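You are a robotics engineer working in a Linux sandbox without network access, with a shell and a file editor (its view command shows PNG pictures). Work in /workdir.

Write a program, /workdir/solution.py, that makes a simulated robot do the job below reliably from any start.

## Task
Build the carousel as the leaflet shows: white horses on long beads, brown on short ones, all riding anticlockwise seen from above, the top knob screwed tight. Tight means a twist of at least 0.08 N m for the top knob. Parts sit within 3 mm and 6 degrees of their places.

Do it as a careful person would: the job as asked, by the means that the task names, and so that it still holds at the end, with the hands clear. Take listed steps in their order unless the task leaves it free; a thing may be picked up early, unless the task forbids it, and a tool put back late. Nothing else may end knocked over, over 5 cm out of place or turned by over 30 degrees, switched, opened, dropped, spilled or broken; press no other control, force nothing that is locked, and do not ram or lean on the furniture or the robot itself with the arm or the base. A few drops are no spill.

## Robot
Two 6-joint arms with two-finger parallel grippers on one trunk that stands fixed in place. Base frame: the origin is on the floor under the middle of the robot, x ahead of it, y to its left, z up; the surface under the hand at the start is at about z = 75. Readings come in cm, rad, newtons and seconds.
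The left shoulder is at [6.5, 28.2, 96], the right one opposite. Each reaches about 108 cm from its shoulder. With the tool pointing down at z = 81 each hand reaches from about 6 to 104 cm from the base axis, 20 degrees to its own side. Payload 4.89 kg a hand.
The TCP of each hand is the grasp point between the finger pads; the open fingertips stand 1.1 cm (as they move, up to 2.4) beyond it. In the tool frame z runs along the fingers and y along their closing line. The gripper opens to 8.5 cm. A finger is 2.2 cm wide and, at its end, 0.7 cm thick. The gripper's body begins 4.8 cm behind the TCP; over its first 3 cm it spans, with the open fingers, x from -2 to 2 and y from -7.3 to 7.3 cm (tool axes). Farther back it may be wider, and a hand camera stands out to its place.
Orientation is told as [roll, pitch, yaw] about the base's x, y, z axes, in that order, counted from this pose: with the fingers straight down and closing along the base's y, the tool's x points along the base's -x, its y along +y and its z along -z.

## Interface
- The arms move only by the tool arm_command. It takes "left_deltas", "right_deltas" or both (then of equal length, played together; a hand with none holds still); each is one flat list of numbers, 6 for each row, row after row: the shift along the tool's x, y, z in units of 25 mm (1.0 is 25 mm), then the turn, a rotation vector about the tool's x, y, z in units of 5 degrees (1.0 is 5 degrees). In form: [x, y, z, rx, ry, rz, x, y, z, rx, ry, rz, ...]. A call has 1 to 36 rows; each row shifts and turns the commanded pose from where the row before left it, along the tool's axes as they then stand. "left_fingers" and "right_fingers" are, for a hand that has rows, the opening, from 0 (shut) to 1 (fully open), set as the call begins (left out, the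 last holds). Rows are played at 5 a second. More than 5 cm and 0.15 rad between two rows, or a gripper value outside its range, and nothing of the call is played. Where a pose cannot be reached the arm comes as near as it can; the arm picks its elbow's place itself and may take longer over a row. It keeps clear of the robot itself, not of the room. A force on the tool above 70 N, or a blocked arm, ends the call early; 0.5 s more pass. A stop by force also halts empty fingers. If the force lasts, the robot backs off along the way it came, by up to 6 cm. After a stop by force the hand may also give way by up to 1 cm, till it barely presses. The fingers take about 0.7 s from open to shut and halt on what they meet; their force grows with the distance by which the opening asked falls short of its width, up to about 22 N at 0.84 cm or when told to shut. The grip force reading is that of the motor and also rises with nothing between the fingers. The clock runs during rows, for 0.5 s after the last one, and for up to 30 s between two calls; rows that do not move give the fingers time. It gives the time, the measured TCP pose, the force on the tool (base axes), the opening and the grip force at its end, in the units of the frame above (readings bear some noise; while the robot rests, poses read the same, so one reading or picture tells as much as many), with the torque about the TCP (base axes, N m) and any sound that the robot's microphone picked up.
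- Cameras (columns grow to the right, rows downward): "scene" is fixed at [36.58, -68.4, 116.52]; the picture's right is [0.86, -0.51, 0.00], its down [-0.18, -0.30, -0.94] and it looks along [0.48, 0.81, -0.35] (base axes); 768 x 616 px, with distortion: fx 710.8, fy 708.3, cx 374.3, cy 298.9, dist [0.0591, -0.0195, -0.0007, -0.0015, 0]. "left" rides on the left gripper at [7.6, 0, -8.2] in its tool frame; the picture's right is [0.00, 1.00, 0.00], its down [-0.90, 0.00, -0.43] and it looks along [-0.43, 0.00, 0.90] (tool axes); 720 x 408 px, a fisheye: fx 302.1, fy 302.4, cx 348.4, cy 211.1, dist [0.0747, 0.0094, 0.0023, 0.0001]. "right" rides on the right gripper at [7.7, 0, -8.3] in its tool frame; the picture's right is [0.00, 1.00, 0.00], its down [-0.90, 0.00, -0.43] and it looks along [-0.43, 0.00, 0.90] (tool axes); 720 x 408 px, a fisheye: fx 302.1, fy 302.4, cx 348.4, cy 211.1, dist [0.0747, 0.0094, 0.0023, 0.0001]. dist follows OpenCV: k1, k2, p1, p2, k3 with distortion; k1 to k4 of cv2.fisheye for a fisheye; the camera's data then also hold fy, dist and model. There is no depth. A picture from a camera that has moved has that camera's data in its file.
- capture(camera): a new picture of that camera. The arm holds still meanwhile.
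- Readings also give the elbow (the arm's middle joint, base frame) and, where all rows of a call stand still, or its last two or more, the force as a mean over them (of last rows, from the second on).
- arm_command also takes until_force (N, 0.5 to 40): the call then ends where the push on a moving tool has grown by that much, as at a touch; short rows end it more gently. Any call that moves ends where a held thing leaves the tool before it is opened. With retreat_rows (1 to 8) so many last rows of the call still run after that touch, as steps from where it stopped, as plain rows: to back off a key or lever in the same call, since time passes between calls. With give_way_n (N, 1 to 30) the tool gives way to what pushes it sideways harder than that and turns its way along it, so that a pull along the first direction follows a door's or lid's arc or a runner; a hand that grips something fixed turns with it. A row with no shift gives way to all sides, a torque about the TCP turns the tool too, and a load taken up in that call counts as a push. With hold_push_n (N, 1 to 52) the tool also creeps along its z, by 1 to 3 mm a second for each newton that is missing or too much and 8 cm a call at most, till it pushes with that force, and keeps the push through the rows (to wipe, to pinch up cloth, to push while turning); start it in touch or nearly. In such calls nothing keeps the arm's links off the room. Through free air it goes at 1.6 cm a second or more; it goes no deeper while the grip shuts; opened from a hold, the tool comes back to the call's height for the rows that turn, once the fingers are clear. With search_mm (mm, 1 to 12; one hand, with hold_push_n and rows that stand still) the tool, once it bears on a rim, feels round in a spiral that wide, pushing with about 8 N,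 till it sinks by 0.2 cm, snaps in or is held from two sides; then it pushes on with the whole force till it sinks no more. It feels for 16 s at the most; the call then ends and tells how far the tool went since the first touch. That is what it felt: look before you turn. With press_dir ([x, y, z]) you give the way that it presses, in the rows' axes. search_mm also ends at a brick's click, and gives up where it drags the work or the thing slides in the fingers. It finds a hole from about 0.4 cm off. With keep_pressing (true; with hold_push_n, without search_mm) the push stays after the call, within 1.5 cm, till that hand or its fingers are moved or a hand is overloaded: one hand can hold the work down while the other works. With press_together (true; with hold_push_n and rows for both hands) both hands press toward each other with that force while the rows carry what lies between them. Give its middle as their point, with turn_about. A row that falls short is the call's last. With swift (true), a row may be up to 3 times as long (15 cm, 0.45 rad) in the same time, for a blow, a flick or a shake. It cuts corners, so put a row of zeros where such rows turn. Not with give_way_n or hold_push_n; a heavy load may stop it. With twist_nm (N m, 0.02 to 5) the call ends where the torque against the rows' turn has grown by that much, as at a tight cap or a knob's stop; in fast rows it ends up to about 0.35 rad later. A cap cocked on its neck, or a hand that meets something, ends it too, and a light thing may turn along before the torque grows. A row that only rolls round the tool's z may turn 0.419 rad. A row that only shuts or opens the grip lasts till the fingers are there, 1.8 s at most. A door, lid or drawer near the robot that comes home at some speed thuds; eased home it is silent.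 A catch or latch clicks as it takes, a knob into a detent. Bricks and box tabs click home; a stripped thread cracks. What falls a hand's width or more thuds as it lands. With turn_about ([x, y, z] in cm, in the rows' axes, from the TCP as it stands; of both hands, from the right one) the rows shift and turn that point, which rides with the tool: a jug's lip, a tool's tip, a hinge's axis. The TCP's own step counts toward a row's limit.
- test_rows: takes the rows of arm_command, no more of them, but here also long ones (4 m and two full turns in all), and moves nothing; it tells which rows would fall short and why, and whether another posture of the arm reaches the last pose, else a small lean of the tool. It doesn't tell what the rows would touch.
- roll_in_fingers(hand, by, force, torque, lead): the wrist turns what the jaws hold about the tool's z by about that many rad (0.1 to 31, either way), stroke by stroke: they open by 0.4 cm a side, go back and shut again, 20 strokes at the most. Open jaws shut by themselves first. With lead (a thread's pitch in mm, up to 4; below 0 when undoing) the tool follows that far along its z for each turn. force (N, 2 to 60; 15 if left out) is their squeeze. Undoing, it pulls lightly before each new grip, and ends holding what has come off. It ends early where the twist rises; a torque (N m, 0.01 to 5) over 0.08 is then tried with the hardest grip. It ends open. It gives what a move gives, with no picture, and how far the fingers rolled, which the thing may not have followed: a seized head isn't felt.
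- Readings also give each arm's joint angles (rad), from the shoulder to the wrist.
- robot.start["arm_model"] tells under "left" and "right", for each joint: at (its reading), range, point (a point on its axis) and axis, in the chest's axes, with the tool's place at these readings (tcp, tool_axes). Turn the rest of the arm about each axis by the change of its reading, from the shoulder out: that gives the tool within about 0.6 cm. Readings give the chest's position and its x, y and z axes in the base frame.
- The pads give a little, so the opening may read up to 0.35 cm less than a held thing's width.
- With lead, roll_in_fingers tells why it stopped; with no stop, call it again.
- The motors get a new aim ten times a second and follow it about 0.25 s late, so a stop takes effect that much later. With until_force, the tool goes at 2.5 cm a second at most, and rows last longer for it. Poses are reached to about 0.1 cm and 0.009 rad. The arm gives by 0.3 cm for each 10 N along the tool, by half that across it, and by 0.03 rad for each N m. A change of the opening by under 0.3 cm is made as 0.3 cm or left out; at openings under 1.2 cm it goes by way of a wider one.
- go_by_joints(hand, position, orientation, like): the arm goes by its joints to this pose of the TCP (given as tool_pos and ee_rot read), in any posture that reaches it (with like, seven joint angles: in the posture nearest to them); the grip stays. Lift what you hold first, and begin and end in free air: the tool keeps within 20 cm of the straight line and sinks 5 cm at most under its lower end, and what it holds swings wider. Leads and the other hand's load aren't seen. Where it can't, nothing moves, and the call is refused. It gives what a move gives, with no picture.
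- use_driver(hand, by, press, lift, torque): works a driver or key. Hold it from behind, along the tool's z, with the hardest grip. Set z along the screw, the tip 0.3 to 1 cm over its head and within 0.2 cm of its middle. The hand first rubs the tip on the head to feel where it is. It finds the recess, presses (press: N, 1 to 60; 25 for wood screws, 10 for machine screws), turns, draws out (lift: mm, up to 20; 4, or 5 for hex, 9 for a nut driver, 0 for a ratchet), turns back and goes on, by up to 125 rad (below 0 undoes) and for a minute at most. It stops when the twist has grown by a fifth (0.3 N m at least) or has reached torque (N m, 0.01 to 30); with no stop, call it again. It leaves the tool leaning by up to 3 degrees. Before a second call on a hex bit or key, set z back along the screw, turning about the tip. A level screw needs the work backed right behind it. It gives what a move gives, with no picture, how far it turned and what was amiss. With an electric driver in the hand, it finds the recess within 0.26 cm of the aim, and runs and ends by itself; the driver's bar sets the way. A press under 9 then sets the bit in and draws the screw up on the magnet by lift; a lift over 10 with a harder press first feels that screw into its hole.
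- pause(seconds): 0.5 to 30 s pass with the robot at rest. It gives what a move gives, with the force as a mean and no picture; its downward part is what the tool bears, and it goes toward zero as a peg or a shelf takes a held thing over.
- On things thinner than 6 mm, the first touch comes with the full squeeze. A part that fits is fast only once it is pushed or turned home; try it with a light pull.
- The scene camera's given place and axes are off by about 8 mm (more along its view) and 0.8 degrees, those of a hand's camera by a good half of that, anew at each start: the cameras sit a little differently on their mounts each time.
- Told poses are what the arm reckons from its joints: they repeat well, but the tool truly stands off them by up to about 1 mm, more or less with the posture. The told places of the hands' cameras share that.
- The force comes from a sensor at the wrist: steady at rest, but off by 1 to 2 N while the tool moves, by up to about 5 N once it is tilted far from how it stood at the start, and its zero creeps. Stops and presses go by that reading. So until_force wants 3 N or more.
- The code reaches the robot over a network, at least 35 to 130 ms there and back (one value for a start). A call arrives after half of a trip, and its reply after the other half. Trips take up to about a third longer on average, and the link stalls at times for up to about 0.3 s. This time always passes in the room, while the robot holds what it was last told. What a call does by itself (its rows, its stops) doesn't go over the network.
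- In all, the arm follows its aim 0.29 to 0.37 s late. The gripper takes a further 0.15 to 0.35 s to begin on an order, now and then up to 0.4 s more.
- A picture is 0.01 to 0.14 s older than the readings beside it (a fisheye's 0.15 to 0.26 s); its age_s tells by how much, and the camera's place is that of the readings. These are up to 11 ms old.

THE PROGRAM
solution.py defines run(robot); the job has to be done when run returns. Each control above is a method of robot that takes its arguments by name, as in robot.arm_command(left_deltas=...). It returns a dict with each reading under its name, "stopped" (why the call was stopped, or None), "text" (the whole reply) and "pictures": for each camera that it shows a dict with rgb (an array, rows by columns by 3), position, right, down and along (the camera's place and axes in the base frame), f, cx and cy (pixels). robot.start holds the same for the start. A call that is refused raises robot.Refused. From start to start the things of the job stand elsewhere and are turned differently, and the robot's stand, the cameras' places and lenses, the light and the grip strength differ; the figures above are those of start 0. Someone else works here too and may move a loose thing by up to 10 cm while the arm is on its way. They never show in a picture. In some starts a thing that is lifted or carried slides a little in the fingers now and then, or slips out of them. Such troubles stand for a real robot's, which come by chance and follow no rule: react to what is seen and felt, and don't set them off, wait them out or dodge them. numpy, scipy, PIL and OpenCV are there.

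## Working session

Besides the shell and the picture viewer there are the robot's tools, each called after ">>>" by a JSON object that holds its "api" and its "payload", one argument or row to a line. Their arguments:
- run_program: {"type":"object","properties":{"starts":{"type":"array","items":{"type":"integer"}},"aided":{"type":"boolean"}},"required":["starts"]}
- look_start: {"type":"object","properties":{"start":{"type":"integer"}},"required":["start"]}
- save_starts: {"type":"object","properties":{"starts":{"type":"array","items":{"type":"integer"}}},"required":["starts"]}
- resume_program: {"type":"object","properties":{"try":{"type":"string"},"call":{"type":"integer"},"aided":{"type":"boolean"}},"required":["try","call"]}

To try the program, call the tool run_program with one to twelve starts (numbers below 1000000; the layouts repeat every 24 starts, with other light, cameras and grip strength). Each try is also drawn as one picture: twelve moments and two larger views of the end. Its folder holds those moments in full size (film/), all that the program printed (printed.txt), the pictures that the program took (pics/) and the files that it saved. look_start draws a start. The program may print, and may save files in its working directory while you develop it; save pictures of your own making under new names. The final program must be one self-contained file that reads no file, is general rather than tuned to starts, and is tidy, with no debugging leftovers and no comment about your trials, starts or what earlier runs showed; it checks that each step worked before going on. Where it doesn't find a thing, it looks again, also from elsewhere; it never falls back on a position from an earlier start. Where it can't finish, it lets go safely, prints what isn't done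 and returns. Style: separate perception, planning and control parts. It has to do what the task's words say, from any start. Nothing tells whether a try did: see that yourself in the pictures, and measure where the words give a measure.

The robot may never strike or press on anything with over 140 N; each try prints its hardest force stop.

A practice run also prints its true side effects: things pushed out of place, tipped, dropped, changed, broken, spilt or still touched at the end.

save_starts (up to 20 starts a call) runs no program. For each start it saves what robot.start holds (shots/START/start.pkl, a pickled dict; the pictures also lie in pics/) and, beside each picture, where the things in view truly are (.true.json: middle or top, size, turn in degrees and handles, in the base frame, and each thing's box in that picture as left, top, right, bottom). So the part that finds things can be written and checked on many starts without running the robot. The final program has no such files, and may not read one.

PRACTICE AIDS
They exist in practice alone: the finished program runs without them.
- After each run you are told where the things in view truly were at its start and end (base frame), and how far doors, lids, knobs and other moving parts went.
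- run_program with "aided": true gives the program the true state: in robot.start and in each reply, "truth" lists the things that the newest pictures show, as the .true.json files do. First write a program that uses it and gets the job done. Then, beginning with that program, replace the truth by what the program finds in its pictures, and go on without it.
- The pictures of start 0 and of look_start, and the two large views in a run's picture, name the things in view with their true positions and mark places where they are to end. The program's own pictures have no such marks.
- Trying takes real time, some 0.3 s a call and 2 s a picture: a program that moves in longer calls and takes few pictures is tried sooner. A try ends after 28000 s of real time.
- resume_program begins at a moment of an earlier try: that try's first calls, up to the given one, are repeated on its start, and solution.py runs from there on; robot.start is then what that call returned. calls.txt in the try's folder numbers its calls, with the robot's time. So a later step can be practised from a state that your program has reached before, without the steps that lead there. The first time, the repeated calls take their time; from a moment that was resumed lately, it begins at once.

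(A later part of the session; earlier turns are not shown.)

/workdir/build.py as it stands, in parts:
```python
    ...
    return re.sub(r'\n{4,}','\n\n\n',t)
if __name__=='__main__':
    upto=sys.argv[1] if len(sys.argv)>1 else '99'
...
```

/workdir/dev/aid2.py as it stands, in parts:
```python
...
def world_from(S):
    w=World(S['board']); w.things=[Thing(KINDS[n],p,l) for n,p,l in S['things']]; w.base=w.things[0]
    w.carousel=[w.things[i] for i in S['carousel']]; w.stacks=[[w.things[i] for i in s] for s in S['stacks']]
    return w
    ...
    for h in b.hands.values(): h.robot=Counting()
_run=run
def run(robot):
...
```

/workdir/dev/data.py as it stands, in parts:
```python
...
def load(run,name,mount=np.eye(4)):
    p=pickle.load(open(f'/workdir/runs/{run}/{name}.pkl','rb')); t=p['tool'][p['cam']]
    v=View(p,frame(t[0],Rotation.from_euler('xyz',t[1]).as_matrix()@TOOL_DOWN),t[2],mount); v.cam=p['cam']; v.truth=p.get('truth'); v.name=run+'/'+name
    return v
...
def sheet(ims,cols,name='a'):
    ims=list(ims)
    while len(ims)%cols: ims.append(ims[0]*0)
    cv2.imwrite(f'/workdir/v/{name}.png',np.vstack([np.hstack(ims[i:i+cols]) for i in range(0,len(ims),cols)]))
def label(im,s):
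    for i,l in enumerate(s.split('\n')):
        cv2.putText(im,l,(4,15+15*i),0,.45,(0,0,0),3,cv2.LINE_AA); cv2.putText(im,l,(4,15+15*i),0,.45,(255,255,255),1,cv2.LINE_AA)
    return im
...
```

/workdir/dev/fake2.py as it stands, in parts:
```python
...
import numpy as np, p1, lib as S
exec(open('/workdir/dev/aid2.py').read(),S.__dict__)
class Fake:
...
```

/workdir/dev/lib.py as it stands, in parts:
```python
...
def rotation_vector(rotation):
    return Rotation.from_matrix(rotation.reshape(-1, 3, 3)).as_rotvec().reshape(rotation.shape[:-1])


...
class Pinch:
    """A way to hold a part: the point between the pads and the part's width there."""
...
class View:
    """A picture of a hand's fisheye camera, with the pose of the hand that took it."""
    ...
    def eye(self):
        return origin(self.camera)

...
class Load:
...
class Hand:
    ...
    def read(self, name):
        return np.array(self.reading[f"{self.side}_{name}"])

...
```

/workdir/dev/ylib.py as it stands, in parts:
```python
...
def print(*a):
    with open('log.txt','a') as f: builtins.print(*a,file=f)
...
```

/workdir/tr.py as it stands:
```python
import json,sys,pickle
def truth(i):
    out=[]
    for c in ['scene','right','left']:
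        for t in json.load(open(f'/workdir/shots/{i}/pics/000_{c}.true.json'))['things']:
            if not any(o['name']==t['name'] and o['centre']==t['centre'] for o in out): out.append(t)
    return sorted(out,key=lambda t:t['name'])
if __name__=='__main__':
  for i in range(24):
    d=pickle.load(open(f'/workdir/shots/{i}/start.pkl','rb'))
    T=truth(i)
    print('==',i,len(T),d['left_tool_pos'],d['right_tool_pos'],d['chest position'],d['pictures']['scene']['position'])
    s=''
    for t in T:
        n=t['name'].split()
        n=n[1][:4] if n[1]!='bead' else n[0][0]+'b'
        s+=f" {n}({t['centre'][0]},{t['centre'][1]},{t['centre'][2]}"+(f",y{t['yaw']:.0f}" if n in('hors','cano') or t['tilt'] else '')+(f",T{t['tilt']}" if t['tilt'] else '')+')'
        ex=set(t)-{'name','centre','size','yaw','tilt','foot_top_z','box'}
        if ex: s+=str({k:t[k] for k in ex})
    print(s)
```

```bash
cd /workdir && grep "^      \.[0-9]* r" runs/013_start12/log.txt | cut -c7-150 | awk -F'[. ]' '{n=$2+0; if (n<=262) print}' | sed 's/F \[.*\]//' | cut -c1-120 | head -90; head -c 1200 runs/013_start12/calls.txt; grep -c stopped runs/013_start12/log.txt
```

```text
.2 r t 3.5 n 4 [ 57.99 -34.01 107.99] e [-0.01 -0.01 -0.01]  0.0 w 8.5   
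.19 r t 31.0 n 5 [ 68.01 -21.95 105.99] e [ 0.01  0.05 -0.01]  0.0 w 8.5 right_fin  
.22 r t 35.2 n 12 [ 76.06 -24.01 100.98] e [ 0.06 -0.01 -0.02]  0.0 w 8.5 right_fin  
.25 r t 43.8 n 34 [ 74.01 -27.98 101.  ] e [0.01 0.02 0.  ]  -0.02 w 8.5 right_fin  
.28 r t 46.5 n 5 [ 87.94 -23.99 100.  ] e [-0.06  0.01 -0.  ]  -0.05 w 8.5 right_fin  
.31 r t 49.3 n 5 [ 82.04  -6.94 101.02] e [0.04 0.06 0.02]  0.01 w 8.5 right_fin  
.34 r t 54.1 n 15 [ 53.02 -39.03 107.96] e [ 0.02 -0.03 -0.04]  -0.04 w 8.5   
.106 r t 216.8 n 44 [ 78.07 -11.45  93.8 ] e [0.04 0.12 0.05]  -0.09 w 2.27 right_fin  
.109 r t 218.9 n 1 [ 78.07 -11.47  93.81] e [0.06 0.07 0.06]  -0.09 w 2.27   
.110 r t 221.4 n 9 [ 79.13 -11.7   89.55] e [-0.02  0.08  0.14]  -0.07 w 2.27 until_for  
.111 r t 222.3 n 1 [ 79.21 -11.74  89.35] e [0.04 0.12 0.09]  -0.08 w 2.27   
.112 r t 223.8 n 1 [ 79.21 -11.74  89.35] e [0.04 0.12 0.09]  -0.09 w 0.8 right_fin  
.113 r t 226.1 n 8 [ 80.48 -13.97  89.36] e [0.   0.11 0.1 ]  -0.08 w 0.8 until_for  
.114 r t 227.3 n 1 [ 80.48 -13.97  89.35] e [0.   0.11 0.09]  -0.07 w 2.31 right_fin  
.115 r t 228.8 n 4 [ 79.33 -13.71  93.71] e [-0.01  0.12  0.1 ]  -0.09 w 2.31   
.117 r t 239.9 n 44 [ 53.04 -39.03 107.99] e [ 0.04 -0.03 -0.01]  -0.03 w 2.31   
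.142 r t 288.0 n 44 [ 79.31 -13.6   93.88] e [0.01 0.12 0.13]  -0.09 w 2.31 right_fin  
.145 r t 290.1 n 1 [ 79.25 -13.56  93.88] e [-0.03  0.1   0.13]  -0.08 w 2.31   
.146 r t 292.6 n 9 [ 80.4  -13.8   89.58] e [-0.01  0.1   0.17]  -0.05 w 2.31 until_for  
.147 r t 293.5 n 1 [ 80.39 -13.96  89.36] e [-0.04  0.05  0.13]  -0.06 w 2.31   
.148 r t 294.9 n 1 [ 80.4  -13.96  89.35] e [-0.03  0.05  0.12]  -0.06 w 0.8 right_fin  
.149 r t 300.2 n 23 [80.43 -6.67 89.38] e [-0.06  0.05  0.15]  -0.07 w 0.8 until_for  
.150 r t 301.5 n 1 [80.43 -6.68 89.38] e [-0.06  0.04  0.15]  -0.09 w 2.31 right_fin  
.151 r t 303.0 n 4 [79.23 -6.39 93.71] e [-0.12  0.08  0.13]  -0.09 w 2.31   
.153 r t 313.8 n 44 [ 52.97 -39.02 107.97] e [-0.03 -0.02 -0.03]  -0.03 w 2.31   
.180 r t 376.9 n 44 [ 79.34 -13.7   93.93] e [-0.06  0.05  0.18]  -0.1 w 2.31 right_fin  
.183 r t 379.0 n 1 [ 79.36 -13.57  93.92] e [-0.01  0.09  0.17]  -0.08 w 2.31   
.184 r t 381.5 n 9 [ 80.44 -13.8   89.57] e [-0.07  0.1   0.16]  -0.09 w 2.31 until_for  
.185 r t 382.4 n 1 [ 80.52 -13.89  89.37] e [-0.05  0.1   0.13]  -0.11 w 2.31   
.186 r t 383.9 n 1 [ 80.52 -13.89  89.37] e [-0.05  0.1   0.13]  -0.09 w 0.77 right_fin  
.187 r t 389.1 n 23 [80.51 -6.61 89.44] e [-0.08  0.05  0.2 ]  -0.08 w 0.77 until_for  
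.188 r t 390.4 n 1 [80.52 -6.61 89.44] e [-0.07  0.05  0.2 ]  -0.1 w 2.34 right_fin  
.189 r t 391.9 n 4 [79.38 -6.42 93.74] e [-0.08  0.    0.15]  -0.1 w 2.34   
.190 r t 394.3 n 7 [71.94 -0.47 86.77] e [-0.11  0.11  0.21]  -0.1 w 2.34 right_fin  
.193 r t 396.6 n 1 [71.94 -0.48 86.77] e [-0.05  0.12  0.21]  -0.09 w 2.34   
.194 r t 399.1 n 9 [73.09 -0.49 82.44] e [-0.06  0.11  0.23]  -0.09 w 2.34 until_for  
.195 r t 399.9 n 1 [73.09 -0.61 82.23] e [-0.13  0.11  0.25]  -0.09 w 2.34   
.196 r t 401.2 n 1 [73.09 -0.6  82.24] e [-0.13  0.12  0.26]  -0.1 w 0.8 right_fin  
.197 r t 402.5 n 3 [73.05 -0.6  84.78] e [-0.17  0.12  0.2 ]  -0.09 w 0.8   
.198 r t 404.2 n 5 [ 76.4  -13.31  87.79] e [-0.13  0.05  0.15]  -0.1 w 0.8   
.201 r t 406.8 n 3 [ 80.51 -13.92  87.43] e [-0.05  0.07  0.18]  -0.1 w 0.8   
.202 r t 407.7 n 1 [ 80.51 -13.9   87.06] e [-0.05  0.09  0.16]  -0.12 w 0.8   
.203 r t 408.6 n 1 [ 80.5  -14.06  86.95] e [-0.12  0.06  0.21]  -0.12 w 0.8   
.204 r t 409.4 n 1 [ 80.57 -13.94  86.87] e [-0.11  0.16  0.18]  -0.11 w 0.8   
.205 r t 410.3 n 1 [ 80.55 -14.1   86.85] e [-0.13  0.09  0.12]  -0.1 w 0.8   
.206 r t 412.6 n 8 [ 80.56 -14.1   85.96] e [-0.12  0.09  0.18]  -0.11 w 0.8 until_for  
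.207 r t 414.7 n 7 [ 80.46 -13.88  85.26] e [-0.11  0.11  0.23]  -0.1 w 0.8 until_for  
.208 r t 416.0 n 1 [ 80.46 -13.88  85.26] e [-0.11  0.11  0.23]  -0.11 w 2.24 right_fin  
.209 r t 417.5 n 4 [ 79.25 -13.79  89.57] e [-0.16  0.03  0.2 ]  -0.15 w 2.24   
.212 r t 422.1 n 12 [68.71 -7.12 83.19] e [-0.17  0.07  0.17]  -0.13 w 3.33 right_fin  
.215 r t 424.3 n 1 [68.71 -7.13 83.21] e [-0.09  0.06  0.19]  -0.13 w 3.33   
.216 r t 426.8 n 9 [70.02 -7.72 79.  ] e [-0.12  0.07  0.23]  -0.14 w 3.33 until_for  
.217 r t 427.7 n 1 [70.08 -7.8  78.81] e [-0.18  0.05  0.28]  -0.15 w 3.33   
.218 r t 429.2 n 1 [70.08 -7.8  78.81] e [-0.18  0.05  0.28]  -0.13 w 1.78 right_fin  
.219 r t 430.4 n 3 [70.1  -7.79 81.35] e [-0.16  0.06  0.22]  -0.14 w 1.78   
.220 r t 432.2 n 5 [76.79 -6.45 93.7 ] e [-0.18  0.06  0.29]  -0.18 w 1.78   
.223 r t 434.6 n 2 [80.14 -6.56 93.46] e [-0.14  0.06  0.24]  -0.16 w 1.78   
.224 r t 435.4 n 1 [80.12 -6.54 93.11] e [-0.16  0.08  0.24]  -0.12 w 1.78   
.225 r t 436.3 n 1 [80.34 -6.66 92.89] e [-0.1   0.05  0.27]  -0.14 w 1.78   
.226 r t 437.2 n 1 [80.18 -6.65 92.89] e [-0.19  0.03  0.29]  -0.14 w 1.78   
.227 r t 438.1 n 1 [80.33 -6.63 92.77] e [-0.14  0.03  0.2 ]  -0.15 w 1.78   
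.228 r t 440.4 n 8 [80.33 -6.64 91.89] e [-0.14  0.02  0.27]  -0.13 w 1.78 until_for  
.229 r t 445.5 n 22 [80.13 -6.52 83.6 ] e [-0.17  0.08  0.38]  -0.15 w 1.78 until_for  
.230 r t 446.7 n 1 [80.13 -6.52 83.59] e [-0.17  0.08  0.37]  -0.15 w 3.15 right_fin  
.231 r t 448.2 n 4 [78.65 -6.43 87.77] e [-0.18  0.1   0.3 ]  -0.15 w 3.15   
.234 r t 453.9 n 17 [ 71.69 -34.6   83.4 ] e [-0.07  0.05  0.27]  -0.14 w 3.15 right_fin  
.237 r t 456.0 n 1 [ 71.62 -34.52  83.39] e [-0.08  0.09  0.27]  -0.15 w 3.15   
.238 r t 458.5 n 9 [ 72.98 -35.13  79.16] e [-0.06  0.08  0.29]  -0.12 w 3.15 until_for  
.239 r t 459.4 n 1 [ 73.03 -35.21  78.88] e [-0.06  0.08  0.3 ]  -0.13 w 3.15   
.240 r t 460.7 n 1 [ 73.03 -35.21  78.88] e [-0.06  0.08  0.3 ]  -0.13 w 1.68 right_fin  
.241 r t 462.0 n 3 [ 73.04 -35.22  81.5 ] e [-0.05  0.07  0.32]  -0.15 w 1.68   
.242 r t 464.3 n 8 [ 76.95 -13.41  93.87] e [-0.13  0.04  0.38]  -0.12 w 1.68   
.245 r t 466.7 n 2 [ 80.25 -13.86  93.56] e [-0.18  0.03  0.35]  -0.14 w 1.68   
.246 r t 467.6 n 1 [ 80.27 -13.79  93.22] e [-0.16  0.1   0.36]  -0.14 w 1.68   
.247 r t 468.4 n 1 [ 80.44 -13.96  92.82] e [-0.13  0.04  0.32]  -0.14 w 1.68   
.248 r t 469.3 n 1 [ 80.35 -13.9   92.91] e [-0.19  0.05  0.37]  -0.15 w 1.68   
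.249 r t 470.2 n 1 [ 80.46 -13.82  92.82] e [-0.15  0.13  0.33]  -0.16 w 1.68   
.250 r t 472.5 n 8 [ 80.48 -13.88  91.92] e [-0.13  0.07  0.38]  -0.15 w 1.68 until_for  
.251 r t 477.6 n 22 [ 80.29 -13.72  83.61] e [-0.2  0.2  0.4]  -0.14 w 1.68 until_for  
.252 r t 479.1 n 1 [ 80.29 -13.73  83.6 ] e [-0.2   0.19  0.39]  -0.15 w 3.08 right_fin  
.253 r t 480.6 n 4 [ 78.82 -13.53  87.87] e [-0.23  0.17  0.4 ]  -0.12 w 3.08   
.257 r t 495.9 n 54 [ 87.34 -15.66  94.16] e [-0.24  0.17  0.41]  0.02 w 2.27 right_fin  
.260 r t 498.0 n 1 [ 87.48 -15.66  94.17] e [-0.17  0.19  0.42]  0.02 w 2.27   
.261 r t 500.5 n 9 [ 88.04 -14.7   89.85] e [-0.2   0.14  0.44]  0.03 w 2.27 until_for  
.262 r t 501.4 n 1 [ 88.22 -14.78  89.42] e [-0.21  0.2   0.46]  0.02 w 2.27   
1 1.8 s arm_command
2 3.5 s arm_command
3 5.2 s arm_command
4 6.2 s pause
5 6.2 s capture
6 9.4 s arm_command
7 10.4 s pause
8 10.4 s capture
9 18.0 s arm_command
10 19.0 s pause
11 19.1 s capture
12 20.8 s arm_command
13 21.8 s pause
14 21.9 s capture
15 23.6 s arm_command
16 24.6 s pause
17 24.7 s capture
18 28.4 s arm_command
19 31.0 s arm_command
20 32.0 s pause
21 32.1 s capture
22 35.2 s arm_command
23 36.2 s pause
24 36.2 s capture
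25 43.8 s arm_command
26 44.8 s pause
27 44.8 s capture
28 46.5 s arm_command
29 47.6 s pause
30 47.6 s capture
31 49.3 s arm_command
32 50.4 s pause
33 50.4 s capture
34 54.1 s arm_command
35 78.0 s arm_command
36 79.0 s pause
37 79.1 s capture
38 80.2 s arm_command
39 82.7 s arm_command
40 84.8 s arm_command
41 86.1 s arm_command
42 89.1 s arm_command
43 90.1 s pause
44 90.2 s capture
45 94.2 s arm_command
46 95.0 s arm_command
47 95.9 s arm_command
48 96.8 s arm_command
49 97.7 s arm_command
50 101.8 s arm_command
51 102.6 s arm_command
52 103.5 s arm_command
53 107.8 s arm_command
54 115.3 s arm_command
55 117.4 s arm_command
56 118.9 s arm_command
57 119.9 s pause
58 120.0 s capture
59 128.5 s arm_command
60 130.4 s arm_command
61 131.4 s pau4
```

```bash
cd /workdir/dev && cat > e1.py <<'EOF'
import pickle,glob,sys,numpy as np, lib as S
np.set_printoptions(precision=2,suppress=True,linewidth=200)
for f in sorted(glob.glob(sys.argv[1]+'/looks/*.pkl')):
    d=pickle.load(open(f,'rb')); a=d['state']['aims'][d['side']]; t=d['tool']
    print(f[-7:-4],d['state']['calls'],d['side'][0],t[:3,3],t[:3,3]-a[:3,3],np.degrees(S.rotation_vector(t[:3,:3]@a[:3,:3].T)),'%.0e'%np.abs(a[:3,:3]@a[:3,:3].T-np.eye(3)).max())
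EOF
python e1.py ../runs/013_start12
```

```text
000 5 l [ 67.96  21.99 105.97] [-0.04 -0.01 -0.03] [ 0.  -0.   0.2] 2e-16
001 8 l [ 76.01  24.01 101.05] [0.01 0.01 0.05] [-0.3  -0.06  0.02] 1e-17
002 11 l [ 73.96  28.07 101.08] [-0.04  0.07  0.08] [-0.12  0.25 -0.07] 8e-17
003 14 l [87.99 24.1  99.99] [-0.01  0.1  -0.01] [ 0.08 -0.03 -0.11] 2e-16
004 17 l [ 82.     7.06 101.07] [-0.    0.06  0.07] [-0.1   0.3   0.22] 2e-16
005 21 r [ 68.01 -21.94 105.98] [ 0.01  0.06 -0.02] [0.09 0.13 0.08] 8e-18
006 24 r [ 76.06 -24.01 101.  ] [ 0.06 -0.01  0.  ] [-0.05  0.28 -0.02] 1e-16
007 27 r [ 74.   -27.98 100.99] [ 0.    0.02 -0.01] [0.11 0.   0.26] 8e-17
008 30 r [ 88.01 -23.96 100.  ] [ 0.01  0.04 -0.  ] [-0.16 -0.07  0.04] 2e-16
009 33 r [ 82.05  -6.98 101.02] [0.05 0.02 0.02] [-0.    0.01  0.19] 2e-16
010 37 l [85.5  17.32 83.89] [-0.04  0.03 -0.02] [-0.13  0.16 -0.15] 2e-16
011 44 l [77.96 -2.04 98.64] [-0.05  0.01  0.03] [ 0.14 -0.01 -0.11] 4e-16
012 58 l [84.12 -9.51 86.07] [-0.09  0.14  0.05] [ 0.26 -0.09 -0.43] 4e-15
013 62 l [66.79 14.79 88.58] [0.03 0.17 0.27] [ 0.49 -0.   -0.27] 4e-16
014 70 l [ 81.6   -7.46 103.32] [-0.07  0.06  0.19] [ 0.4   0.18 -0.17] 4e-16
015 81 l [83.49 -9.08 93.9 ] [-0.05  0.05  0.  ] [ 0.31  0.34 -0.06] 7e-16
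016 84 l [72.38 15.62 86.7 ] [-0.08  0.11  0.15] [ 0.36  0.49 -0.3 ] 3e-16
017 92 l [76.76 -8.42 87.71] [-0.06  0.09  0.16] [-0.    0.36  0.19] 5e-15
018 103 l [ 78.67 -10.58  89.59] [-0.12  0.13  0.15] [ 0.01  0.44 -0.26] 3e-15
019 108 r [ 78.07 -11.47  93.82] [0.04 0.1  0.07] [ 0.24 -0.07  0.08] 2e-16
020 120 l [72.35 10.68 86.83] [-0.11  0.16  0.28] [ 0.32  0.52 -0.16] 3e-16
021 128 l [77.43 -3.6  87.78] [-0.08  0.17  0.16] [-0.16  0.44  0.05] 3e-15
022 139 l [79.8  -5.48 89.68] [-0.14  0.18  0.16] [0.21 0.41 0.08] 6e-15
023 144 r [ 79.3  -13.6   93.89] [-0.    0.12  0.14] [0.19 0.17 0.02] 2e-16
024 156 l [72.38  5.79 86.82] [-0.08  0.22  0.27] [0.21 0.46 0.04] 3e-16
025 165 l [ 76.41 -13.19  87.74] [-0.13  0.31  0.21] [ 0.07  0.31 -0.03] 7e-15
026 176 l [ 79.46 -13.76  89.61] [-0.1   0.24  0.18] [0.13 0.69 0.06] 9e-15
027 182 r [ 79.34 -13.71  93.94] [-0.06  0.04  0.19] [ 0.33 -0.09  0.13] 2e-16
028 192 r [71.94 -0.47 86.77] [-0.11  0.11  0.21] [ 0.35 -0.08 -0.12] 7e-18
029 200 r [ 76.39 -13.29  87.78] [-0.14  0.07  0.14] [ 0.19 -0.11  0.09] 3e-14
030 211 r [ 79.25 -13.79  89.55] [-0.16  0.03  0.18] [ 0.39  0.04 -0.03] 3e-14
031 214 r [68.71 -7.12 83.21] [-0.17  0.07  0.19] [ 0.29 -0.12  0.03] 2e-16
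032 222 r [76.79 -6.44 93.69] [-0.18  0.07  0.28] [0.21 0.06 0.07] 3e-14
033 233 r [78.66 -6.42 87.77] [-0.17  0.11  0.3 ] [ 0.25 -0.17  0.08] 3e-14
034 236 r [ 71.67 -34.6   83.4 ] [-0.09  0.05  0.27] [-0.08  0.05  0.  ] 2e-16
035 244 r [ 76.96 -13.42  93.87] [-0.12  0.03  0.38] [0.36 0.03 0.17] 3e-14
036 255 r [ 78.86 -13.52  87.85] [-0.19  0.18  0.38] [ 0.1  -0.31  0.19] 3e-14
037 259 r [ 87.34 -15.67  94.17] [-0.24  0.16  0.42] [ 0.02 -0.13  0.31] 2e-16
038 270 r [74.41 -2.98 83.8 ] [-0.17  0.15  0.53] [ 0.05 -0.31 -0.07] 2e-16
039 279 r [ 77.01 -13.21  93.91] [-0.15  0.2   0.5 ] [ 0.12  0.02 -0.06] 3e-14
040 292 r [ 79.05 -13.69  87.42] [ 0.05 -0.03  0.  ] [0.03 0.14 0.31] 3e-14
041 296 r [ 87.62 -15.76  93.73] [ 0.07  0.08 -0.02] [-0.13 -0.04  0.42] 2e-16
042 306 r [ 85.15 -23.26  83.17] [0.09 0.   0.04] [ 0.21 -0.14  0.09] 2e-16
043 314 r [ 77.67 -16.16  93.48] [ 0.03 -0.03  0.05] [-0.08  0.4   0.23] 5e-14
044 322 r [ 79.22 -15.27  87.59] [0.   0.01 0.11] [-0.19  0.26  0.23] 4e-14
045 326 l [83.44  8.02 81.45] [-0.15  0.21  0.22] [ 0.33  0.52 -0.03] 2e-16
046 334 l [77.88 -3.15 93.17] [-0.08  0.2   0.22] [ 0.13  0.24 -0.08] 5e-14
047 343 l [77.71 -2.96 85.62] [-0.1   0.21  0.16] [ 0.09  0.28 -0.37] 5e-14
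048 348 r [62.03 10.71 81.36] [-0.13 -0.06  0.13] [0.12 0.18 0.35] 2e-16
049 357 r [ 77.94 -17.45  93.14] [0.03 0.01 0.12] [0.03 0.16 0.08] 5e-14
050 368 r [ 77.88 -17.49  86.83] [0.13 0.07 0.04] [-0.18  0.13  0.09] 5e-14
051 372 l [87.55 -4.8  93.89] [-0.06  0.22  0.14] [ 0.1   0.46 -0.11] 3e-16
052 382 l [66.87  5.59 81.64] [-0.08  0.26  0.4 ] [0.45 0.35 0.12] 3e-16
053 390 l [78.26 -2.85 93.31] [-0.02  0.24  0.32] [ 0.1   0.33 -0.12] 4e-14
054 399 l [78.06 -2.68 87.27] [-0.01  0.14  0.26] [-0.09  0.36 -0.07] 4e-14
055 402 l [87.87 -5.29 93.92] [0.08 0.06 0.17] [ 0.08  0.28 -0.14] 3e-16
056 412 l [64.06 -9.81 81.58] [0.   0.19 0.35] [0.1  0.27 0.12] 4e-16
057 420 l [78.27 -3.11 93.24] [0.02 0.12 0.31] [ 0.21  0.22 -0.14] 4e-14
058 431 l [78.09 -2.92 85.6 ] [0.06 0.17 0.26] [-0.    0.26 -0.27] 4e-14
059 436 r [ 84.9  -37.25  86.03] [0.15 0.16 0.09] [-0.17  0.11  0.42] 1e-16
060 444 r [ 74.16  -9.81 100.95] [0.04 0.16 0.16] [0.31 0.16 0.14] 3e-14
061 455 r [ 83.05 -10.15  98.86] [0.03 0.02 0.03] [ 0.37  0.38 -0.03] 1e-15
062 459 r [ 75.91 -42.01  83.3 ] [ 0.12  0.07 -0.2 ] [0.48 0.1  0.22] 4e-16
063 467 r [ 81.24 -12.94  98.33] [0.05 0.02 0.  ] [ 0.48 -0.03  0.44] 3e-14
064 477 r [ 83.5  -11.4  101.18] [ 0.11 -0.03 -0.04] [0.12 0.   0.33] 3e-14
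065 480 r [ 85.04 -10.47 100.69] [ 0.09  0.01 -0.01] [0.35 0.19 0.24] 2e-16
```

```bash
cd /workdir && for s in 3 6 15; do echo == $s; grep -n "TROUBLE\|stopped\|fell\|examine\|slid" runs/013_start$s/log.txt | cut -c1-210 | head -32; done
```

```text
== 3
47:   examine brown horse [sup 0.82 n 144] [-0.03  0.02  0.  ]
68:   examine deck [sup 0.76 n 268] [-0.04 -0.02 -0.04]
96:TROUBLE Mislaid the deck can't be lined up
151:   examine deck [sup 0.75 n 272] [ 0.   -0.03 -0.04]
181:TROUBLE Mislaid the deck can't be lined up
237:   examine deck [sup 0.76 n 272] [-0.03 -0.03 -0.04]
260:   slid? [sup 0.62 n 317] [-0.01 -0.03 -0.01] [-0.19 -0.01  0.02]
267:TROUBLE Mislaid the deck can't be lined up
323:   examine deck [sup 0.76 n 271] [-0.02 -0.03 -0.04]
352:TROUBLE Mislaid the deck can't be lined up
407:   examine deck [sup 0.73 n 266] [-0.01 -0.04 -0.04]
436:TROUBLE Mislaid the deck can't be lined up
492:   examine deck [sup 0.75 n 270] [ 0.02  0.   -0.04]
522:TROUBLE Mislaid the deck can't be lined up
577:   examine deck [sup 0.76 n 265] [-0.03 -0.04 -0.04]
607:TROUBLE Mislaid the deck can't be lined up
663:   examine deck [sup 0.74 n 278] [-0.01 -0.03 -0.04]
693:TROUBLE Mislaid the deck can't be lined up
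749:   examine deck [sup 0.75 n 275] [-0.   -0.02 -0.04]
778:TROUBLE Mislaid the deck can't be lined up
835:   examine deck [sup 0.78 n 269] [-0.02 -0.03 -0.04]
865:TROUBLE Mislaid the deck can't be lined up
921:   examine deck [sup 0.79 n 264] [-0.02  0.   -0.04]
950:TROUBLE Mislaid the deck can't be lined up
1006:   examine deck [sup 0.76 n 264] [-0.02 -0.04 -0.05]
1037:TROUBLE Mislaid the deck can't be lined up
== 6
47:   examine brown horse [sup 0.83 n 252] [-0.06  0.15  0.01]
52:      .42 r t 91.7 n 3 [ 89.6  -21.93  82.91] e [-0.17  0.09  0.59] F [-6.   0.9  8.3] -0.03 w 1.91  stopped in row 3 (right hand): the held thing left the tool; the comma 
56:   slid? [sup 0.17 n 230] [ 0.14  1.33 -0.57] [30.16 -5.73  8.29]
57:TROUBLE Trouble the part can't be set down as it is held
60:   slid? [sup 0.15 n 238] [-0.21  0.27 -0.51] [6.14 0.01 0.04]
63:   slid? [sup 0.17 n 228] [ 0.15  1.33 -0.56] [30.13 -5.75  7.99]
64:      .50 r t 99.6 n 20 [ 89.69 -21.94  82.92] e [ 0.09 -0.01  7.92] F [-1.5  0.9  2.1] -0.04 w 1.89 until_for stopped in row 3 (right hand): the force on the tool changed by as muc 
71:   examine deck [sup 0.61 n 273] [-0.02  0.03 -0.03]
98:TROUBLE Mislaid the deck can't be lined up
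153:   examine deck [sup 0.60 n 270] [ 0.01  0.06 -0.03]
180:TROUBLE Mislaid the deck can't be lined up
235:   examine deck [sup 0.62 n 257] [-0.05  0.05 -0.03]
262:TROUBLE Mislaid the deck can't be lined up
317:   examine deck [sup 0.62 n 266] [-0.    0.02 -0.03]
344:TROUBLE Mislaid the deck can't be lined up
399:   examine deck [sup 0.60 n 281] [ 0.01  0.02 -0.03]
426:TROUBLE Mislaid the deck can't be lined up
481:   examine deck [sup 0.65 n 271] [-0.03  0.   -0.04]
508:TROUBLE Mislaid the deck can't be lined up
563:   examine deck [sup 0.68 n 258] [-0.05  0.04 -0.03]
590:TROUBLE Mislaid the deck can't be lined up
645:   examine deck [sup 0.64 n 264] [-0.02  0.02 -0.02]
672:TROUBLE Mislaid the deck can't be lined up
727:   examine deck [sup 0.60 n 275] [-0.    0.01 -0.04]
754:TROUBLE Mislaid the deck can't be lined up
809:   examine deck [sup 0.65 n 264] [-0.04  0.01 -0.04]
835:TROUBLE Mislaid the deck can't be lined up
890:   examine deck [sup 0.67 n 256] [-0.04  0.03 -0.03]
917:TROUBLE Mislaid the deck can't be lined up
972:   examine deck [sup 0.68 n 262] [ 0.02  0.02 -0.04]
999:TROUBLE Mislaid the deck can't be lined up
== 15
90:   examine short bead [sup 0.84 n 72] [ 0.18 -0.02 -0.01]
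109:   examine deck [sup 0.74 n 212] [-0.09  0.   -0.02]
137:TROUBLE Mislaid the deck can't be lined up
193:   examine deck [sup 0.74 n 278] [-0.08  0.   -0.03]
223:TROUBLE Mislaid the deck can't be lined up
279:   examine deck [sup 0.81 n 272] [-0.03  0.   -0.03]
309:TROUBLE Mislaid the deck can't be lined up
407:   examine deck [sup 0.75 n 279] [-0.04 -0.   -0.03]
437:TROUBLE Mislaid the deck can't be lined up
494:   examine deck [sup 0.78 n 270] [-0.05  0.01 -0.03]
524:TROUBLE Mislaid the deck can't be lined up
581:   examine deck [sup 0.71 n 282] [-0.07 -0.01 -0.04]
611:TROUBLE Mislaid the deck can't be lined up
708:   examine deck [sup 0.76 n 270] [-0.01 -0.01 -0.03]
737:TROUBLE Mislaid the deck can't be lined up
832:   examine deck [sup 0.76 n 282] [-0.06 -0.   -0.03]
861:TROUBLE Mislaid the deck can't be lined up
918:   examine deck [sup 0.78 n 272] [-0.04 -0.02 -0.03]
947:TROUBLE Mislaid the deck can't be lined up
1003:   examine deck [sup 0.74 n 278] [-0.06  0.02 -0.03]
1033:TROUBLE Mislaid the deck can't be lined up
1090:   examine deck [sup 0.77 n 277] [-0.03  0.   -0.04]
1120:TROUBLE Mislaid the deck can't be lined up
1177:   examine deck [sup 0.75 n 280] [-0.03 -0.01 -0.03]
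1190:TROUBLE Mislaid the arm was stopped on its way
```

```bash
cd /workdir && cat dev/data.py
```

```text
import sys,os,pickle,time,glob; sys.path[:0]=['/workdir/dev','/workdir']
from lib import *
import lib
exec(open('/workdir/dev/aid.py').read())
lib.log=lambda *a:None
def _sample(v,im,p):
    i,ok=v.lookup(p); return im.reshape(-1,*im.shape[2:])[i],ok
View.sample=_sample
from tr import truth
def load(run,name,mount=np.eye(4)):
    p=pickle.load(open(f'/workdir/runs/{run}/{name}.pkl','rb')); t=p['tool'][p['cam']]
    v=View(p,frame(t[0],Rotation.from_euler('xyz',t[1]).as_matrix()@TOOL_DOWN),t[2],mount); v.cam=p['cam']; v.truth=p.get('truth'); v.name=run+'/'+name
    return v
def survey(run):
    n=7 if run[:3] in('004','005') else 5; names={'left':[f'L{i}' for i in range(n)],'right':[f'R{i}' for i in range(n)]}
    f=f'/workdir/runs/{run}/mount.pkl'
    if not os.path.exists(f): pickle.dump({s:find_mount([load(run,n) for n in names[s]]) for s in SIDES},open(f,'wb'))
    m=pickle.load(open(f,'rb'))
    return [load(run,n,m[s]) for s in SIDES for n in names[s]],m
def loadm(run,name,m):
    v=load(run,name); v.camera=v.told@m[v.cam]; return v
def full_truth(s,V):
    w=true_world(truth(s%24))
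    for t in w.things:
        if t.kind is WHITE_HORSE:
            vals=[v.sample(v.tints[...,0],apply(t.pose,[(1.7,0,3.2),(-1.6,0,2.8)])) for v in V]
            if np.median(np.concatenate([a[b] for a,b in vals]))<0: t.kind=BROWN_HORSE
    return w
def labelled(v,w,n=400,rng=np.random.default_rng(0)):
    """ray-cast labels for random pixels near things"""
    out=[]
    for t in w.things:
        if t.kind in (LEAFLET,PEG) or (t.loose and not t.upright) or getattr(t,'t',{}).get('tilt',0)>4: continue
        pts=apply(t.pose,rng.uniform(t.kind.low-1,t.kind.high+1,(n,3)))
        val,ok=v.sample(v.tints,pts); pts=pts[ok]; val=val[ok]
        if len(pts)<10: continue
        d=unit(pts-v.eye); ts=np.arange(2,np.linalg.norm(pts-v.eye,axis=1).max()+6,.12); P=v.eye+d[:,None]*ts[:,None]
        first=np.full(len(pts),1e9); lab=np.array(['?']*len(pts),'U8'); close=np.zeros(len(pts),int); deep=np.zeros(len(pts),bool)
        for o in w.things:
            m=np.linalg.norm(P-o.middle,axis=2)<o.kind.radius+.5
            if not m.any(): continue
            L=apply(inverse(o.pose),P[m]); cols={}
            for s in o.kind.solids:
                D=np.full(m.shape,9.); D[m]=s.distance(L); cols[s.colour]=np.minimum(cols.get(s.colour,9),D)
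            for c,D in cols.items():
                close+=D.min(1)<(.3 if o.upright and o.kind is not LEAFLET else 2.5); hit=np.where((D<0).any(1),(D<0).argmax(1),1e9); b=hit<first
                first[b]=hit[b]; lab[b]=(c if o.kind not in(KNOB,) else 'knob') if o.upright and o.kind is not LEAFLET else '?'; deep[b]=D.min(1)[b]<-.17
        g=v.eye+d*((75.5-v.eye[2])/d[:,2])[:,None]; off=w.off_board(g); loc=g-w.centre
        lab[(close==0)&(off<-.7)]='board'; lab[(close==0)&(off>.9)&(g[:,0]>w.centre[0]-26)&(d[:,2]<0)]='table'
        lab[(lab=='board')&(loc[:,0]<-20.5)&(abs(loc[:,1])<8)]='label'
        k=(lab!='?')&(deep|(close==0))
        out+=list(zip(lab[k],val[k]))
    return out
def overlay(v,things,others=(),size=520,pad=14,box=None,ticks=False):
    tr=[trace(v,t,[o for o in others if o is not t and np.linalg.norm(o.middle-t.middle)>.5],np.eye(4),np.ones(6)*.01,False) for t in things]; tr=[t for t in tr if t]
    P=np.vstack([t.pixels for t in tr]) if tr else v.project(np.array([t.middle for t in things]))
    c=(P.min(0)+P.max(0))/2; h=(P.max(0)-P.min(0)).max()/2+pad
    if box is not None: c,h=np.array(box[:2],float),box[2]
    k=size/(2*h); M=np.array([[k,0,size/2-k*c[0]],[0,k,size/2-k*c[1]]])
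    im=cv2.warpAffine(v.rgb[:,:,::-1],M,(size,size),flags=cv2.INTER_CUBIC)
    for t in tr:
        for p,n,o,off,w in zip(t.pixels,t.normals,t.outer,t.offsets,t.weights):
            q=M@np.r_[p,1]; good=(w*(np.abs(off)<1.3)).max()>(.3 if o else .12)
            cv2.circle(im,tuple(int(x*8) for x in q),10,((0,255,0) if good else (0,0,255)) if o else ((255,255,0) if good else (255,0,255)),-1,cv2.LINE_AA,3)
    return im
def sheet(ims,cols,name='a'):
    ims=list(ims)
    while len(ims)%cols: ims.append(ims[0]*0)
    cv2.imwrite(f'/workdir/v/{name}.png',np.vstack([np.hstack(ims[i:i+cols]) for i in range(0,len(ims),cols)]))
def label(im,s):
    for i,l in enumerate(s.split('\n')):
        cv2.putText(im,l,(4,15+15*i),0,.45,(0,0,0),3,cv2.LINE_AA); cv2.putText(im,l,(4,15+15*i),0,.45,(255,255,255),1,cv2.LINE_AA)
    return im
def diff(a,b,kind):
    r=np.degrees(rotation_vector(a[:3,:3]@b[:3,:3].T))
    return 10*(apply(a,[kind.middle])[0]-apply(b,[kind.middle])[0]),r
```

```bash
cd /workdir && sed -n 43,68p runs/013_start6/log.txt | cut -c1-330; echo; sed -n 1175,1195p runs/013_start15/log.txt | cut -c1-250; echo;  sed -n 11,88p runs/013_start15/log.txt | grep -v LOOK| cut -c1-200 | head -70
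```

```text
WORLD call 34 [84.94 -5.62 77.75] deck [90.8 22.7 77.6]; canopy [ 86.5 -33.1  78.1]; column [67.5 24.6 80.1]; pole [74.  14.3 81.2]; pole [74.  19.3 81.2]; pole [74.   9.4 81.2]; pole [74.   4.4 81.2]; white horse [64.3  5.7 78.7]; white horse [65.8 -6.  78.7]; brown horse [ 89.9 -22.1  78.7]; brown horse [69.4 16.  78.7]; knob 
FETCH brown horse [ 89.91 -22.13  78.71] right (-106, -5) w 6.7 open 8.0 cost 1.5 [-0.61 -0.03  4.46]
      .35 r t 81.7 n 31 [ 89.11 -22.18  84.  ] e [-0.01 -0.02 -0.06] F [-0.4  0.7  0.4] -0.01 w 8.0 right_fin  
   LOOK 10 call 37 cpu 22 horse [89.9, -22.0, 78.7] y-5 t0 z75.9; canopy [86.5, -33.0, 78.1] y-90 t0 z75.9; bead [78.1, -18.9, 76.6] y170 t0 z75.9
   examine brown horse [sup 0.83 n 252] [-0.06  0.15  0.01]
      .38 r t 84.0 n 1 [ 89.04 -22.12  84.04] e [-0.02 -0.12 -0.04] F [-0.3  0.  -0.2] 0.01 w 8.05   
      .39 r t 87.3 n 9 [ 89.57 -21.93  79.52] e [-0.1   0.04 -0.1 ] F [-0.8  0.2  0.2] -0.01 w 8.05 until_for  
      .40 r t 88.2 n 1 [ 89.69 -21.97  79.61] e [-0.08  0.05 -0.11] F [-0.4  0.5 -0.3] -0.03 w 8.05   
      .41 r t 90.0 n 1 [ 89.64 -21.89  80.  ] e [-0.13  0.13  0.28] F [-3.5  1.1  6. ] 0.0 w 6.65 right_fin  
      .42 r t 91.7 n 3 [ 89.6  -21.93  82.91] e [-0.17  0.09  0.59] F [-6.   0.9  8.3] -0.03 w 1.91  stopped in row 3 (right hand): the held thing left the tool; the comma 
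      .43 r t 92.6 n 1 [ 89.63 -21.93  82.91] e [0.03 0.   0.  ] F [-5.1  0.8  8. ] -0.04 w 1.91 right_fin  
   LOOK 11 call 45 cpu 23 horse [89.1, -22.0, 79.6] y-12 t39 z75.4; canopy [86.5, -33.0, 78.1] y-90 t0 z75.9; bead [78.1, -18.9, 76.6] y170 t0 z75.9
   held brown horse [sup 0.08 n 218] [-0.2  -0.04 -0.04] [ 0.04  0.03 -0.32]
   slid? [sup 0.17 n 230] [ 0.14  1.33 -0.57] [30.16 -5.73  8.29]
TROUBLE Trouble the part can't be set down as it is held
   LOOK 12 call 47 cpu 24 horse [89.1, -22.0, 79.6] y-12 t39 z75.4; canopy [86.5, -33.0, 78.1] y-90 t0 z75.9; bead [78.1, -18.9, 76.6] y170 t0 z75.9
   held brown horse [sup 0.10 n 217] [-0.2  -0.   -0.06] [ 0.56 -0.03 -0.31]
   slid? [sup 0.15 n 238] [-0.21  0.27 -0.51] [6.14 0.01 0.04]
   LOOK 13 call 49 cpu 24 horse [89.1, -22.0, 79.6] y-12 t39 z75.4; canopy [86.5, -33.0, 78.1] y-90 t0 z75.9; bead [78.1, -18.9, 76.6] y170 t0 z75.9
   held brown horse [sup 0.10 n 218] [-0.21 -0.   -0.04] [ 0.65  0.08 -0.21]
   slid? [sup 0.17 n 228] [ 0.15  1.33 -0.56] [30.13 -5.75  7.99]
      .50 r t 99.6 n 20 [ 89.69 -21.94  82.92] e [ 0.09 -0.01  7.92] F [-1.5  0.9  2.1] -0.04 w 1.89 until_for stopped in row 3 (right hand): the force on the tool changed by as muc 
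      .51 r t 100.9 n 1 [ 89.71 -21.97  82.83] e [ 0.02 -0.03 -0.09] F [-1.3  0.8  0.4] -0.03 w 3.29 right_fin  
      .52 r t 102.2 n 3 [ 89.72 -21.94  87.3 ] e [ 0.03  0.   -0.12] F [-0.8  0.5 -0.7] -0.03 w 3.29   
FETCH deck [90.76 22.67 77.59] left (-36, 50) w 3.2 open 4.7 cost 0.6 [-1.54  1.12  4.08]
      .53 r t 109.2 n 31 [ 53.07 -39.03 107.98] e [ 0.07 -0.03 -0.02] F [0.1 1.2 0.6] -0.07 w 3.29   

      .883 l t 1807.5 n 14 [86.75 30.55 83.63] e [-0.37  0.32  0.15] F [-1.1 -3.8  0.8] 0.36 w 4.72 left_fing  
   LOOK 240 call 885 cpu 277 deck [89.9, 29.0, 77.6] y39 t0 z75.9; pole [74.0, 29.5, 81.2] y-90 t0 z75.9; pole [74.0, 24.5, 81.2] y-90 t0 z75.9
   examine deck [sup 0.75 n 280] [-0.03 -0.01 -0.03]
   near pole [sup 0.00 n 0]
   near pole [sup 0.00 n 0]
   near pole [sup 0.44 n 31]
   near pole [sup 0.00 n 0]
      .886 l t 1810.5 n 1 [86.68 30.5  83.6 ] e [-0.41  0.29  0.15] F [-0.8 -3.6  1.1] 0.34 w 4.72   
      .887 l t 1813.0 n 9 [88.45 29.75 79.61] e [-0.38  0.31  0.24] F [-1.1 -3.5  1.1] 0.34 w 4.72 until_for  
      .888 l t 1813.8 n 1 [88.83 29.44 79.37] e [-0.38  0.32  0.25] F [-1.4 -3.4  1.2] 0.33 w 4.72   
      .889 l t 1815.9 n 1 [88.85 29.42 79.35] e [-0.36  0.3   0.23] F [-0.5 -4.   0.8] 0.36 w 3.16 left_fing  
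      .890 l t 1817.2 n 3 [88.82 29.43 81.94] e [-0.39  0.31  0.22] F [-0.8 -3.4 -0.8] 0.3 w 3.16   
LINE UP deck None (11, 50) cost 0.8 open 4.6 [-1.87 -0.37  4.07] 4
      .892 l t 1830.1 n 57 [ 73.73   2.78 100.47] e [-0.64  0.29  0.03] F [-0.3 -3.2 -1.8] 0.36 w 3.16   
      .893 l t 1830.9 n 1 [ 73.75   2.78 100.47] e [0.02 0.   0.  ] F [-0.2 -3.3 -1.8] 0.37 w 3.16 left_fing  
TROUBLE Mislaid the arm was stopped on its way
   LOOK 241 call 895 cpu 278 deck [75.0, 3.0, 98.7] y77 t0 z96.9; horse [72.3, 1.9, 78.7] y155 t0 z75.9; pole [74.0, 14.5, 81.2] y-90 t0 z75.9
   held deck [sup 0.71 n 287] [ 0.11 -0.02 -0.09] [ 0.05 -0.4   2.68]
ASIDE deck [90.13 28.57 77.75] (14, 50) cost 2.4
      .896 l t 1837.2 n 21 [89.09 28.19 83.34] e [ 0.07 -0.08  0.01] F [-0.8 -2.9 -1.6] 0.29 w 3.16   
   LOOK 242 call 898 cpu 278 deck [90.3, 28.5, 81.5] y81 t0 z79.8; pole [74.0, 29.5, 81.2] y-90 t0 z75.9; bead [78.7, 17.9, 76.6] y-65 t0 z75.9

      .15 l t 23.1 n 5 [ 81.98   7.   101.07] e [-0.02  0.    0.07] F [ 0.4 -2.9  1.6] 0.13 w 8.52 left_fing  
      .18 l t 28.0 n 15 [ 53.    39.01 107.94] e [ 0.    0.01 -0.06] F [ 0.2 -2.3  1.4] 0.1 w 8.52   
      .19 r t 31.3 n 5 [ 68.01 -22.06 106.02] e [ 0.01 -0.06  0.02] F [-0.3 -0.5  0.1] -0.01 w 8.52 right_fin  
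      .22 r t 36.5 n 12 [ 75.99 -23.98 100.99] e [-0.01  0.02 -0.01] F [ 0.1 -0.3 -0.6] -0.02 w 8.52 right_fin  
      .25 r t 45.2 n 34 [ 74.03 -27.96 101.03] e [0.03 0.04 0.03] F [1.1 0.9 0.4] -0.04 w 8.52 right_fin  
      .28 r t 48.0 n 5 [ 87.97 -23.94 100.03] e [-0.03  0.06  0.03] F [0.4 1.  0.8] -0.1 w 8.52 right_fin  
      .31 r t 50.9 n 5 [ 81.95  -6.93 101.01] e [-0.05  0.07  0.01] F [0.3 0.4 0.2] -0.03 w 8.52 right_fin  
      .34 r t 55.7 n 15 [ 53.03 -39.03 107.98] e [ 0.03 -0.03 -0.02] F [1.1 0.9 0.8] -0.04 w 8.52   
leaflet [sup 0.52 n 787] [102.13   0.79  77.75] -5.596121280512748
   cand deck 0.24 0.78 1182.5 [86.47 32.04 77.6 ] 1.0
   cand canopy 0.22 0.7 680.5 [ 86.72 -22.96  78.1 ] 1.0
   cand column 0.6 0.93 273.5 [66.49 16.45 80.1 ] 1.0
   cand pole 0.41 0.66 214.0 [74.04 19.62 81.2 ] 1.0
   cand pole 0.39 0.75 180.5 [74.05 24.61 81.2 ] 1.0
   cand pole 0.34 0.17 238.5 [ 74.18 -25.91  81.2 ] 1.0
   cand pole 0.32 0.64 147.5 [74.06 29.59 81.21] 1.0
   cand pole 0.23 0.71 275.0 [74.01 14.65 81.2 ] 1.0
   cand white horse 0.55 0.68 485.5 [72.26  2.06 78.71] 1.0
   cand white horse 0.45 0.61 421.5 [78.12 -8.89 78.71] 1.0
   cand white horse 0.33 0.18 448.0 [62.81  7.81 76.65] 0.0
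   cand brown horse 0.49 0.74 457.5 [64.44 -5.75 78.7 ] 1.0
   cand brown horse 0.46 0.71 488.5 [64.41 34.02 78.71] 1.0
   cand knob 0.59 0.71 176.5 [ 74.09 -26.44  77.8 ] 1.0
   cand long bead 0.56 0.74 199.5 [ 65.29 -24.65  77.39] 1.0
   cand short bead 0.63 0.71 170.0 [86.89 -7.83 76.6 ] 1.0
   cand short bead 0.61 0.73 171.0 [78.67 17.97 76.59] 1.0
WORLD call 34 [85.13  4.57 77.75] deck [86.5 32.  77.6]; canopy [ 86.7 -23.   78.1]; column [66.5 16.5 80.1]; pole [74.  19.6 81.2]; pole [74.1 24.6 81.2]; pole [74.1 29.6 81.2]; pole [74.  14.6 81.2]
      .35 l t 79.0 n 22 [ 65.54  20.48 107.15] e [-0.08 -0.06  0.02] F [-0.3  0.   1. ] 0.03 w 8.52 left_fing  
      .38 l t 83.2 n 12 [ 71.57  25.93 103.36] e [ 0.01 -0.03 -0.05] F [-0.2  0.1  0.4] 0.02 w 8.52 left_fing  
      .41 l t 91.8 n 34 [ 70.8   30.87 103.31] e [-0.02 -0.08  0.06] F [ 0.1 -2.2  1.4] 0.1 w 8.52 left_fing  
      .44 l t 94.8 n 5 [ 87.06  26.25 100.14] e [-0.02 -0.07 -0.04] F [ 0.  -3.8  2.5] 0.26 w 8.52 left_fing  
      .47 l t 97.9 n 6 [ 80.55   5.31 101.96] e [-0.04 -0.08  0.01] F [ 0.1 -2.5  2.3] 0.11 w 8.52 left_fing  
      .50 l t 102.7 n 15 [ 52.98  38.9  107.98] e [-0.02 -0.1  -0.02] F [ 0.3 -3.   1.1] 0.15 w 8.52   
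      .51 r t 107.8 n 22 [ 65.79 -19.16 108.66] e [-0.03  0.03  0.02] F [-0.3 -0.3  0.1] -0.03 w 8.52 right_fin  
      .54 r t 112.0 n 12 [ 71.35 -24.   102.96] e [-0.04  0.07 -0.04] F [-0.4  0.2  0. ] 0.0 w 8.52 right_fin  
      .57 r t 120.8 n 35 [ 72.82 -25.67 102.9 ] e [ 0.03  0.01 -0.03] F [0.9 0.8 0.9] -0.06 w 8.52 right_fin  
      .60 r t 123.4 n 3 [ 83.14 -26.69 102.73] e [-0.06 -0.03 -0.06] F [0.  1.4 1.2] -0.15 w 8.52 right_fin  
      .63 r t 126.2 n 5 [ 77.54  -7.59 101.67] e [-0.11  0.09 -0.01] F [-0.4  1.3 -0.5] -0.13 w 8.52 right_fin  
      .66 r t 130.6 n 13 [ 52.98 -38.99 107.88] e [-0.02  0.01 -0.12] F [1.4 0.8 0.6] -0.02 w 8.52   
leaflet [sup 0.68 n 763] [101.81   0.16  77.75] -6.56241089260037
   cand deck 0.24 0.88 1231.0 [86.47 32.04 77.59] 1.0
   cand canopy 0.22 0.75 671.5 [ 86.73 -22.96  78.1 ] 1.0
   cand column 0.64 0.98 289.0 [66.39 16.41 80.1 ] 1.0
   cand pole 0.42 0.78 168.5 [73.97 19.56 81.2 ] 1.0
   cand pole 0.39 0.87 111.0 [73.97 24.57 81.2 ] 1.0
   cand pole 0.38 0.81 104.0 [73.97 29.56 81.2 ] 1.0
   cand pole 0.37 0.27 112.0 [ 74.15 -26.03  81.34] 0.99
   cand pole 0.26 0.89 238.5 [73.95 14.59 81.19] 1.0
   cand white horse 0.59 0.67 479.5 [72.25  2.06 78.7 ] 1.0
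   cand white horse 0.46 0.62 475.5 [78.06 -8.89 78.7 ] 1.0
   cand white horse 0.33 0.16 482.0 [62.74  7.88 76.65] -0.0
   cand brown horse 0.54 0.76 396.0 [64.51 -5.78 78.7 ] 1.0
   cand brown horse 0.51 0.77 544.0 [64.38 34.03 78.7 ] 1.0
   cand knob 0.63 0.81 158.0 [ 74.14 -26.47  77.8 ] 1.0
   cand long bead 0.6 0.9 170.0 [ 65.36 -24.67  77.4 ] 1.0
   cand short bead 0.68 0.61 167.5 [86.84 -7.83 76.6 ] 1.0
   cand short bead 0.64 0.72 181.5 [78.66 17.97 76.59] 1.0
   cand short bead 0.08 0.61 167.5 [86.84 -7.83 76.6 ] 1.0
WORLD call 66 [85.13  4.57 77.75] deck [86.5 32.  77.6]; canopy [ 86.7 -23.   78.1]; column [66.4 16.4 80.1]; pole [74.  19.6 81.2]; pole [74.  24.6 81.2]; pole [74.  29.6 81.2]; pole [73.9 14.6 81.2]
WORLD call 66 [85.13  4.57 77.75] deck [86.5 32.  77.6]; canopy [ 86.7 -23.   78.1]; column [66.4 16.4 80.1]; pole [74.  19.6 81.2]; pole [74.  24.6 81.2]; pole [74.  29.6 81.2]; pole [73.9 14.6 81.2]
FETCH short bead [86.84 -7.83 76.6 ] right (-180, -15) w 1.8 open 3.3 cost 1.0 [-1.16  0.    4.35]
      .67 r t 153.5 n 22 [85.25 -7.77 83.2 ] e [-0.04  0.06  0.04] F [0.4 0.  0.8] -0.02 w 3.32 right_fin  
```

```bash
cd /workdir/dev && cat > lk.py <<'EOF'
"""helpers to replay looks"""
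import sys,os,pickle,time,glob; sys.path[:0]=['/workdir/dev','/workdir']
import lib
from lib import *
exec(open('/workdir/dev/aid2.py').read().split('_run=run')[0])
lib.log=print
src=open('/workdir/dev/data.py').read(); exec(src[src.index('def overlay'):])
def look(run,n):
    d=pickle.load(open(f'/workdir/runs/{run}/looks/{n:03d}.pkl','rb')); d['rgb']=cv2.imdecode(d['rgb'],1)
    m=d['state']['mounts'][d['side']]
    v=View(d,d['tool'],d['width'],np.eye(4) if m is None else m); v.truth=d['truth']; v.S=d['state']; v.side=d['side']
    w=world_from(v.S) if 'board' in v.S else None
    v.load=None
    if w and v.side in v.S['loads']:
        i,p,ih,wd=v.S['loads'][v.side]; v.load=Load(w.things[i],Pinch(**p),ih,wd)
    return v,w
def full(v): return np.ascontiguousarray(v.rgb[:,:,::-1])
if __name__=='__main__':
    sheet([label(full(look(a.split(':')[0],int(a.split(':')[1]))[0]),a) for a in sys.argv[1:]],2)
EOF
python lk.py 013_start6:10 013_start6:11 013_start12:11 013_start12:53
```

```text
(no output)
```

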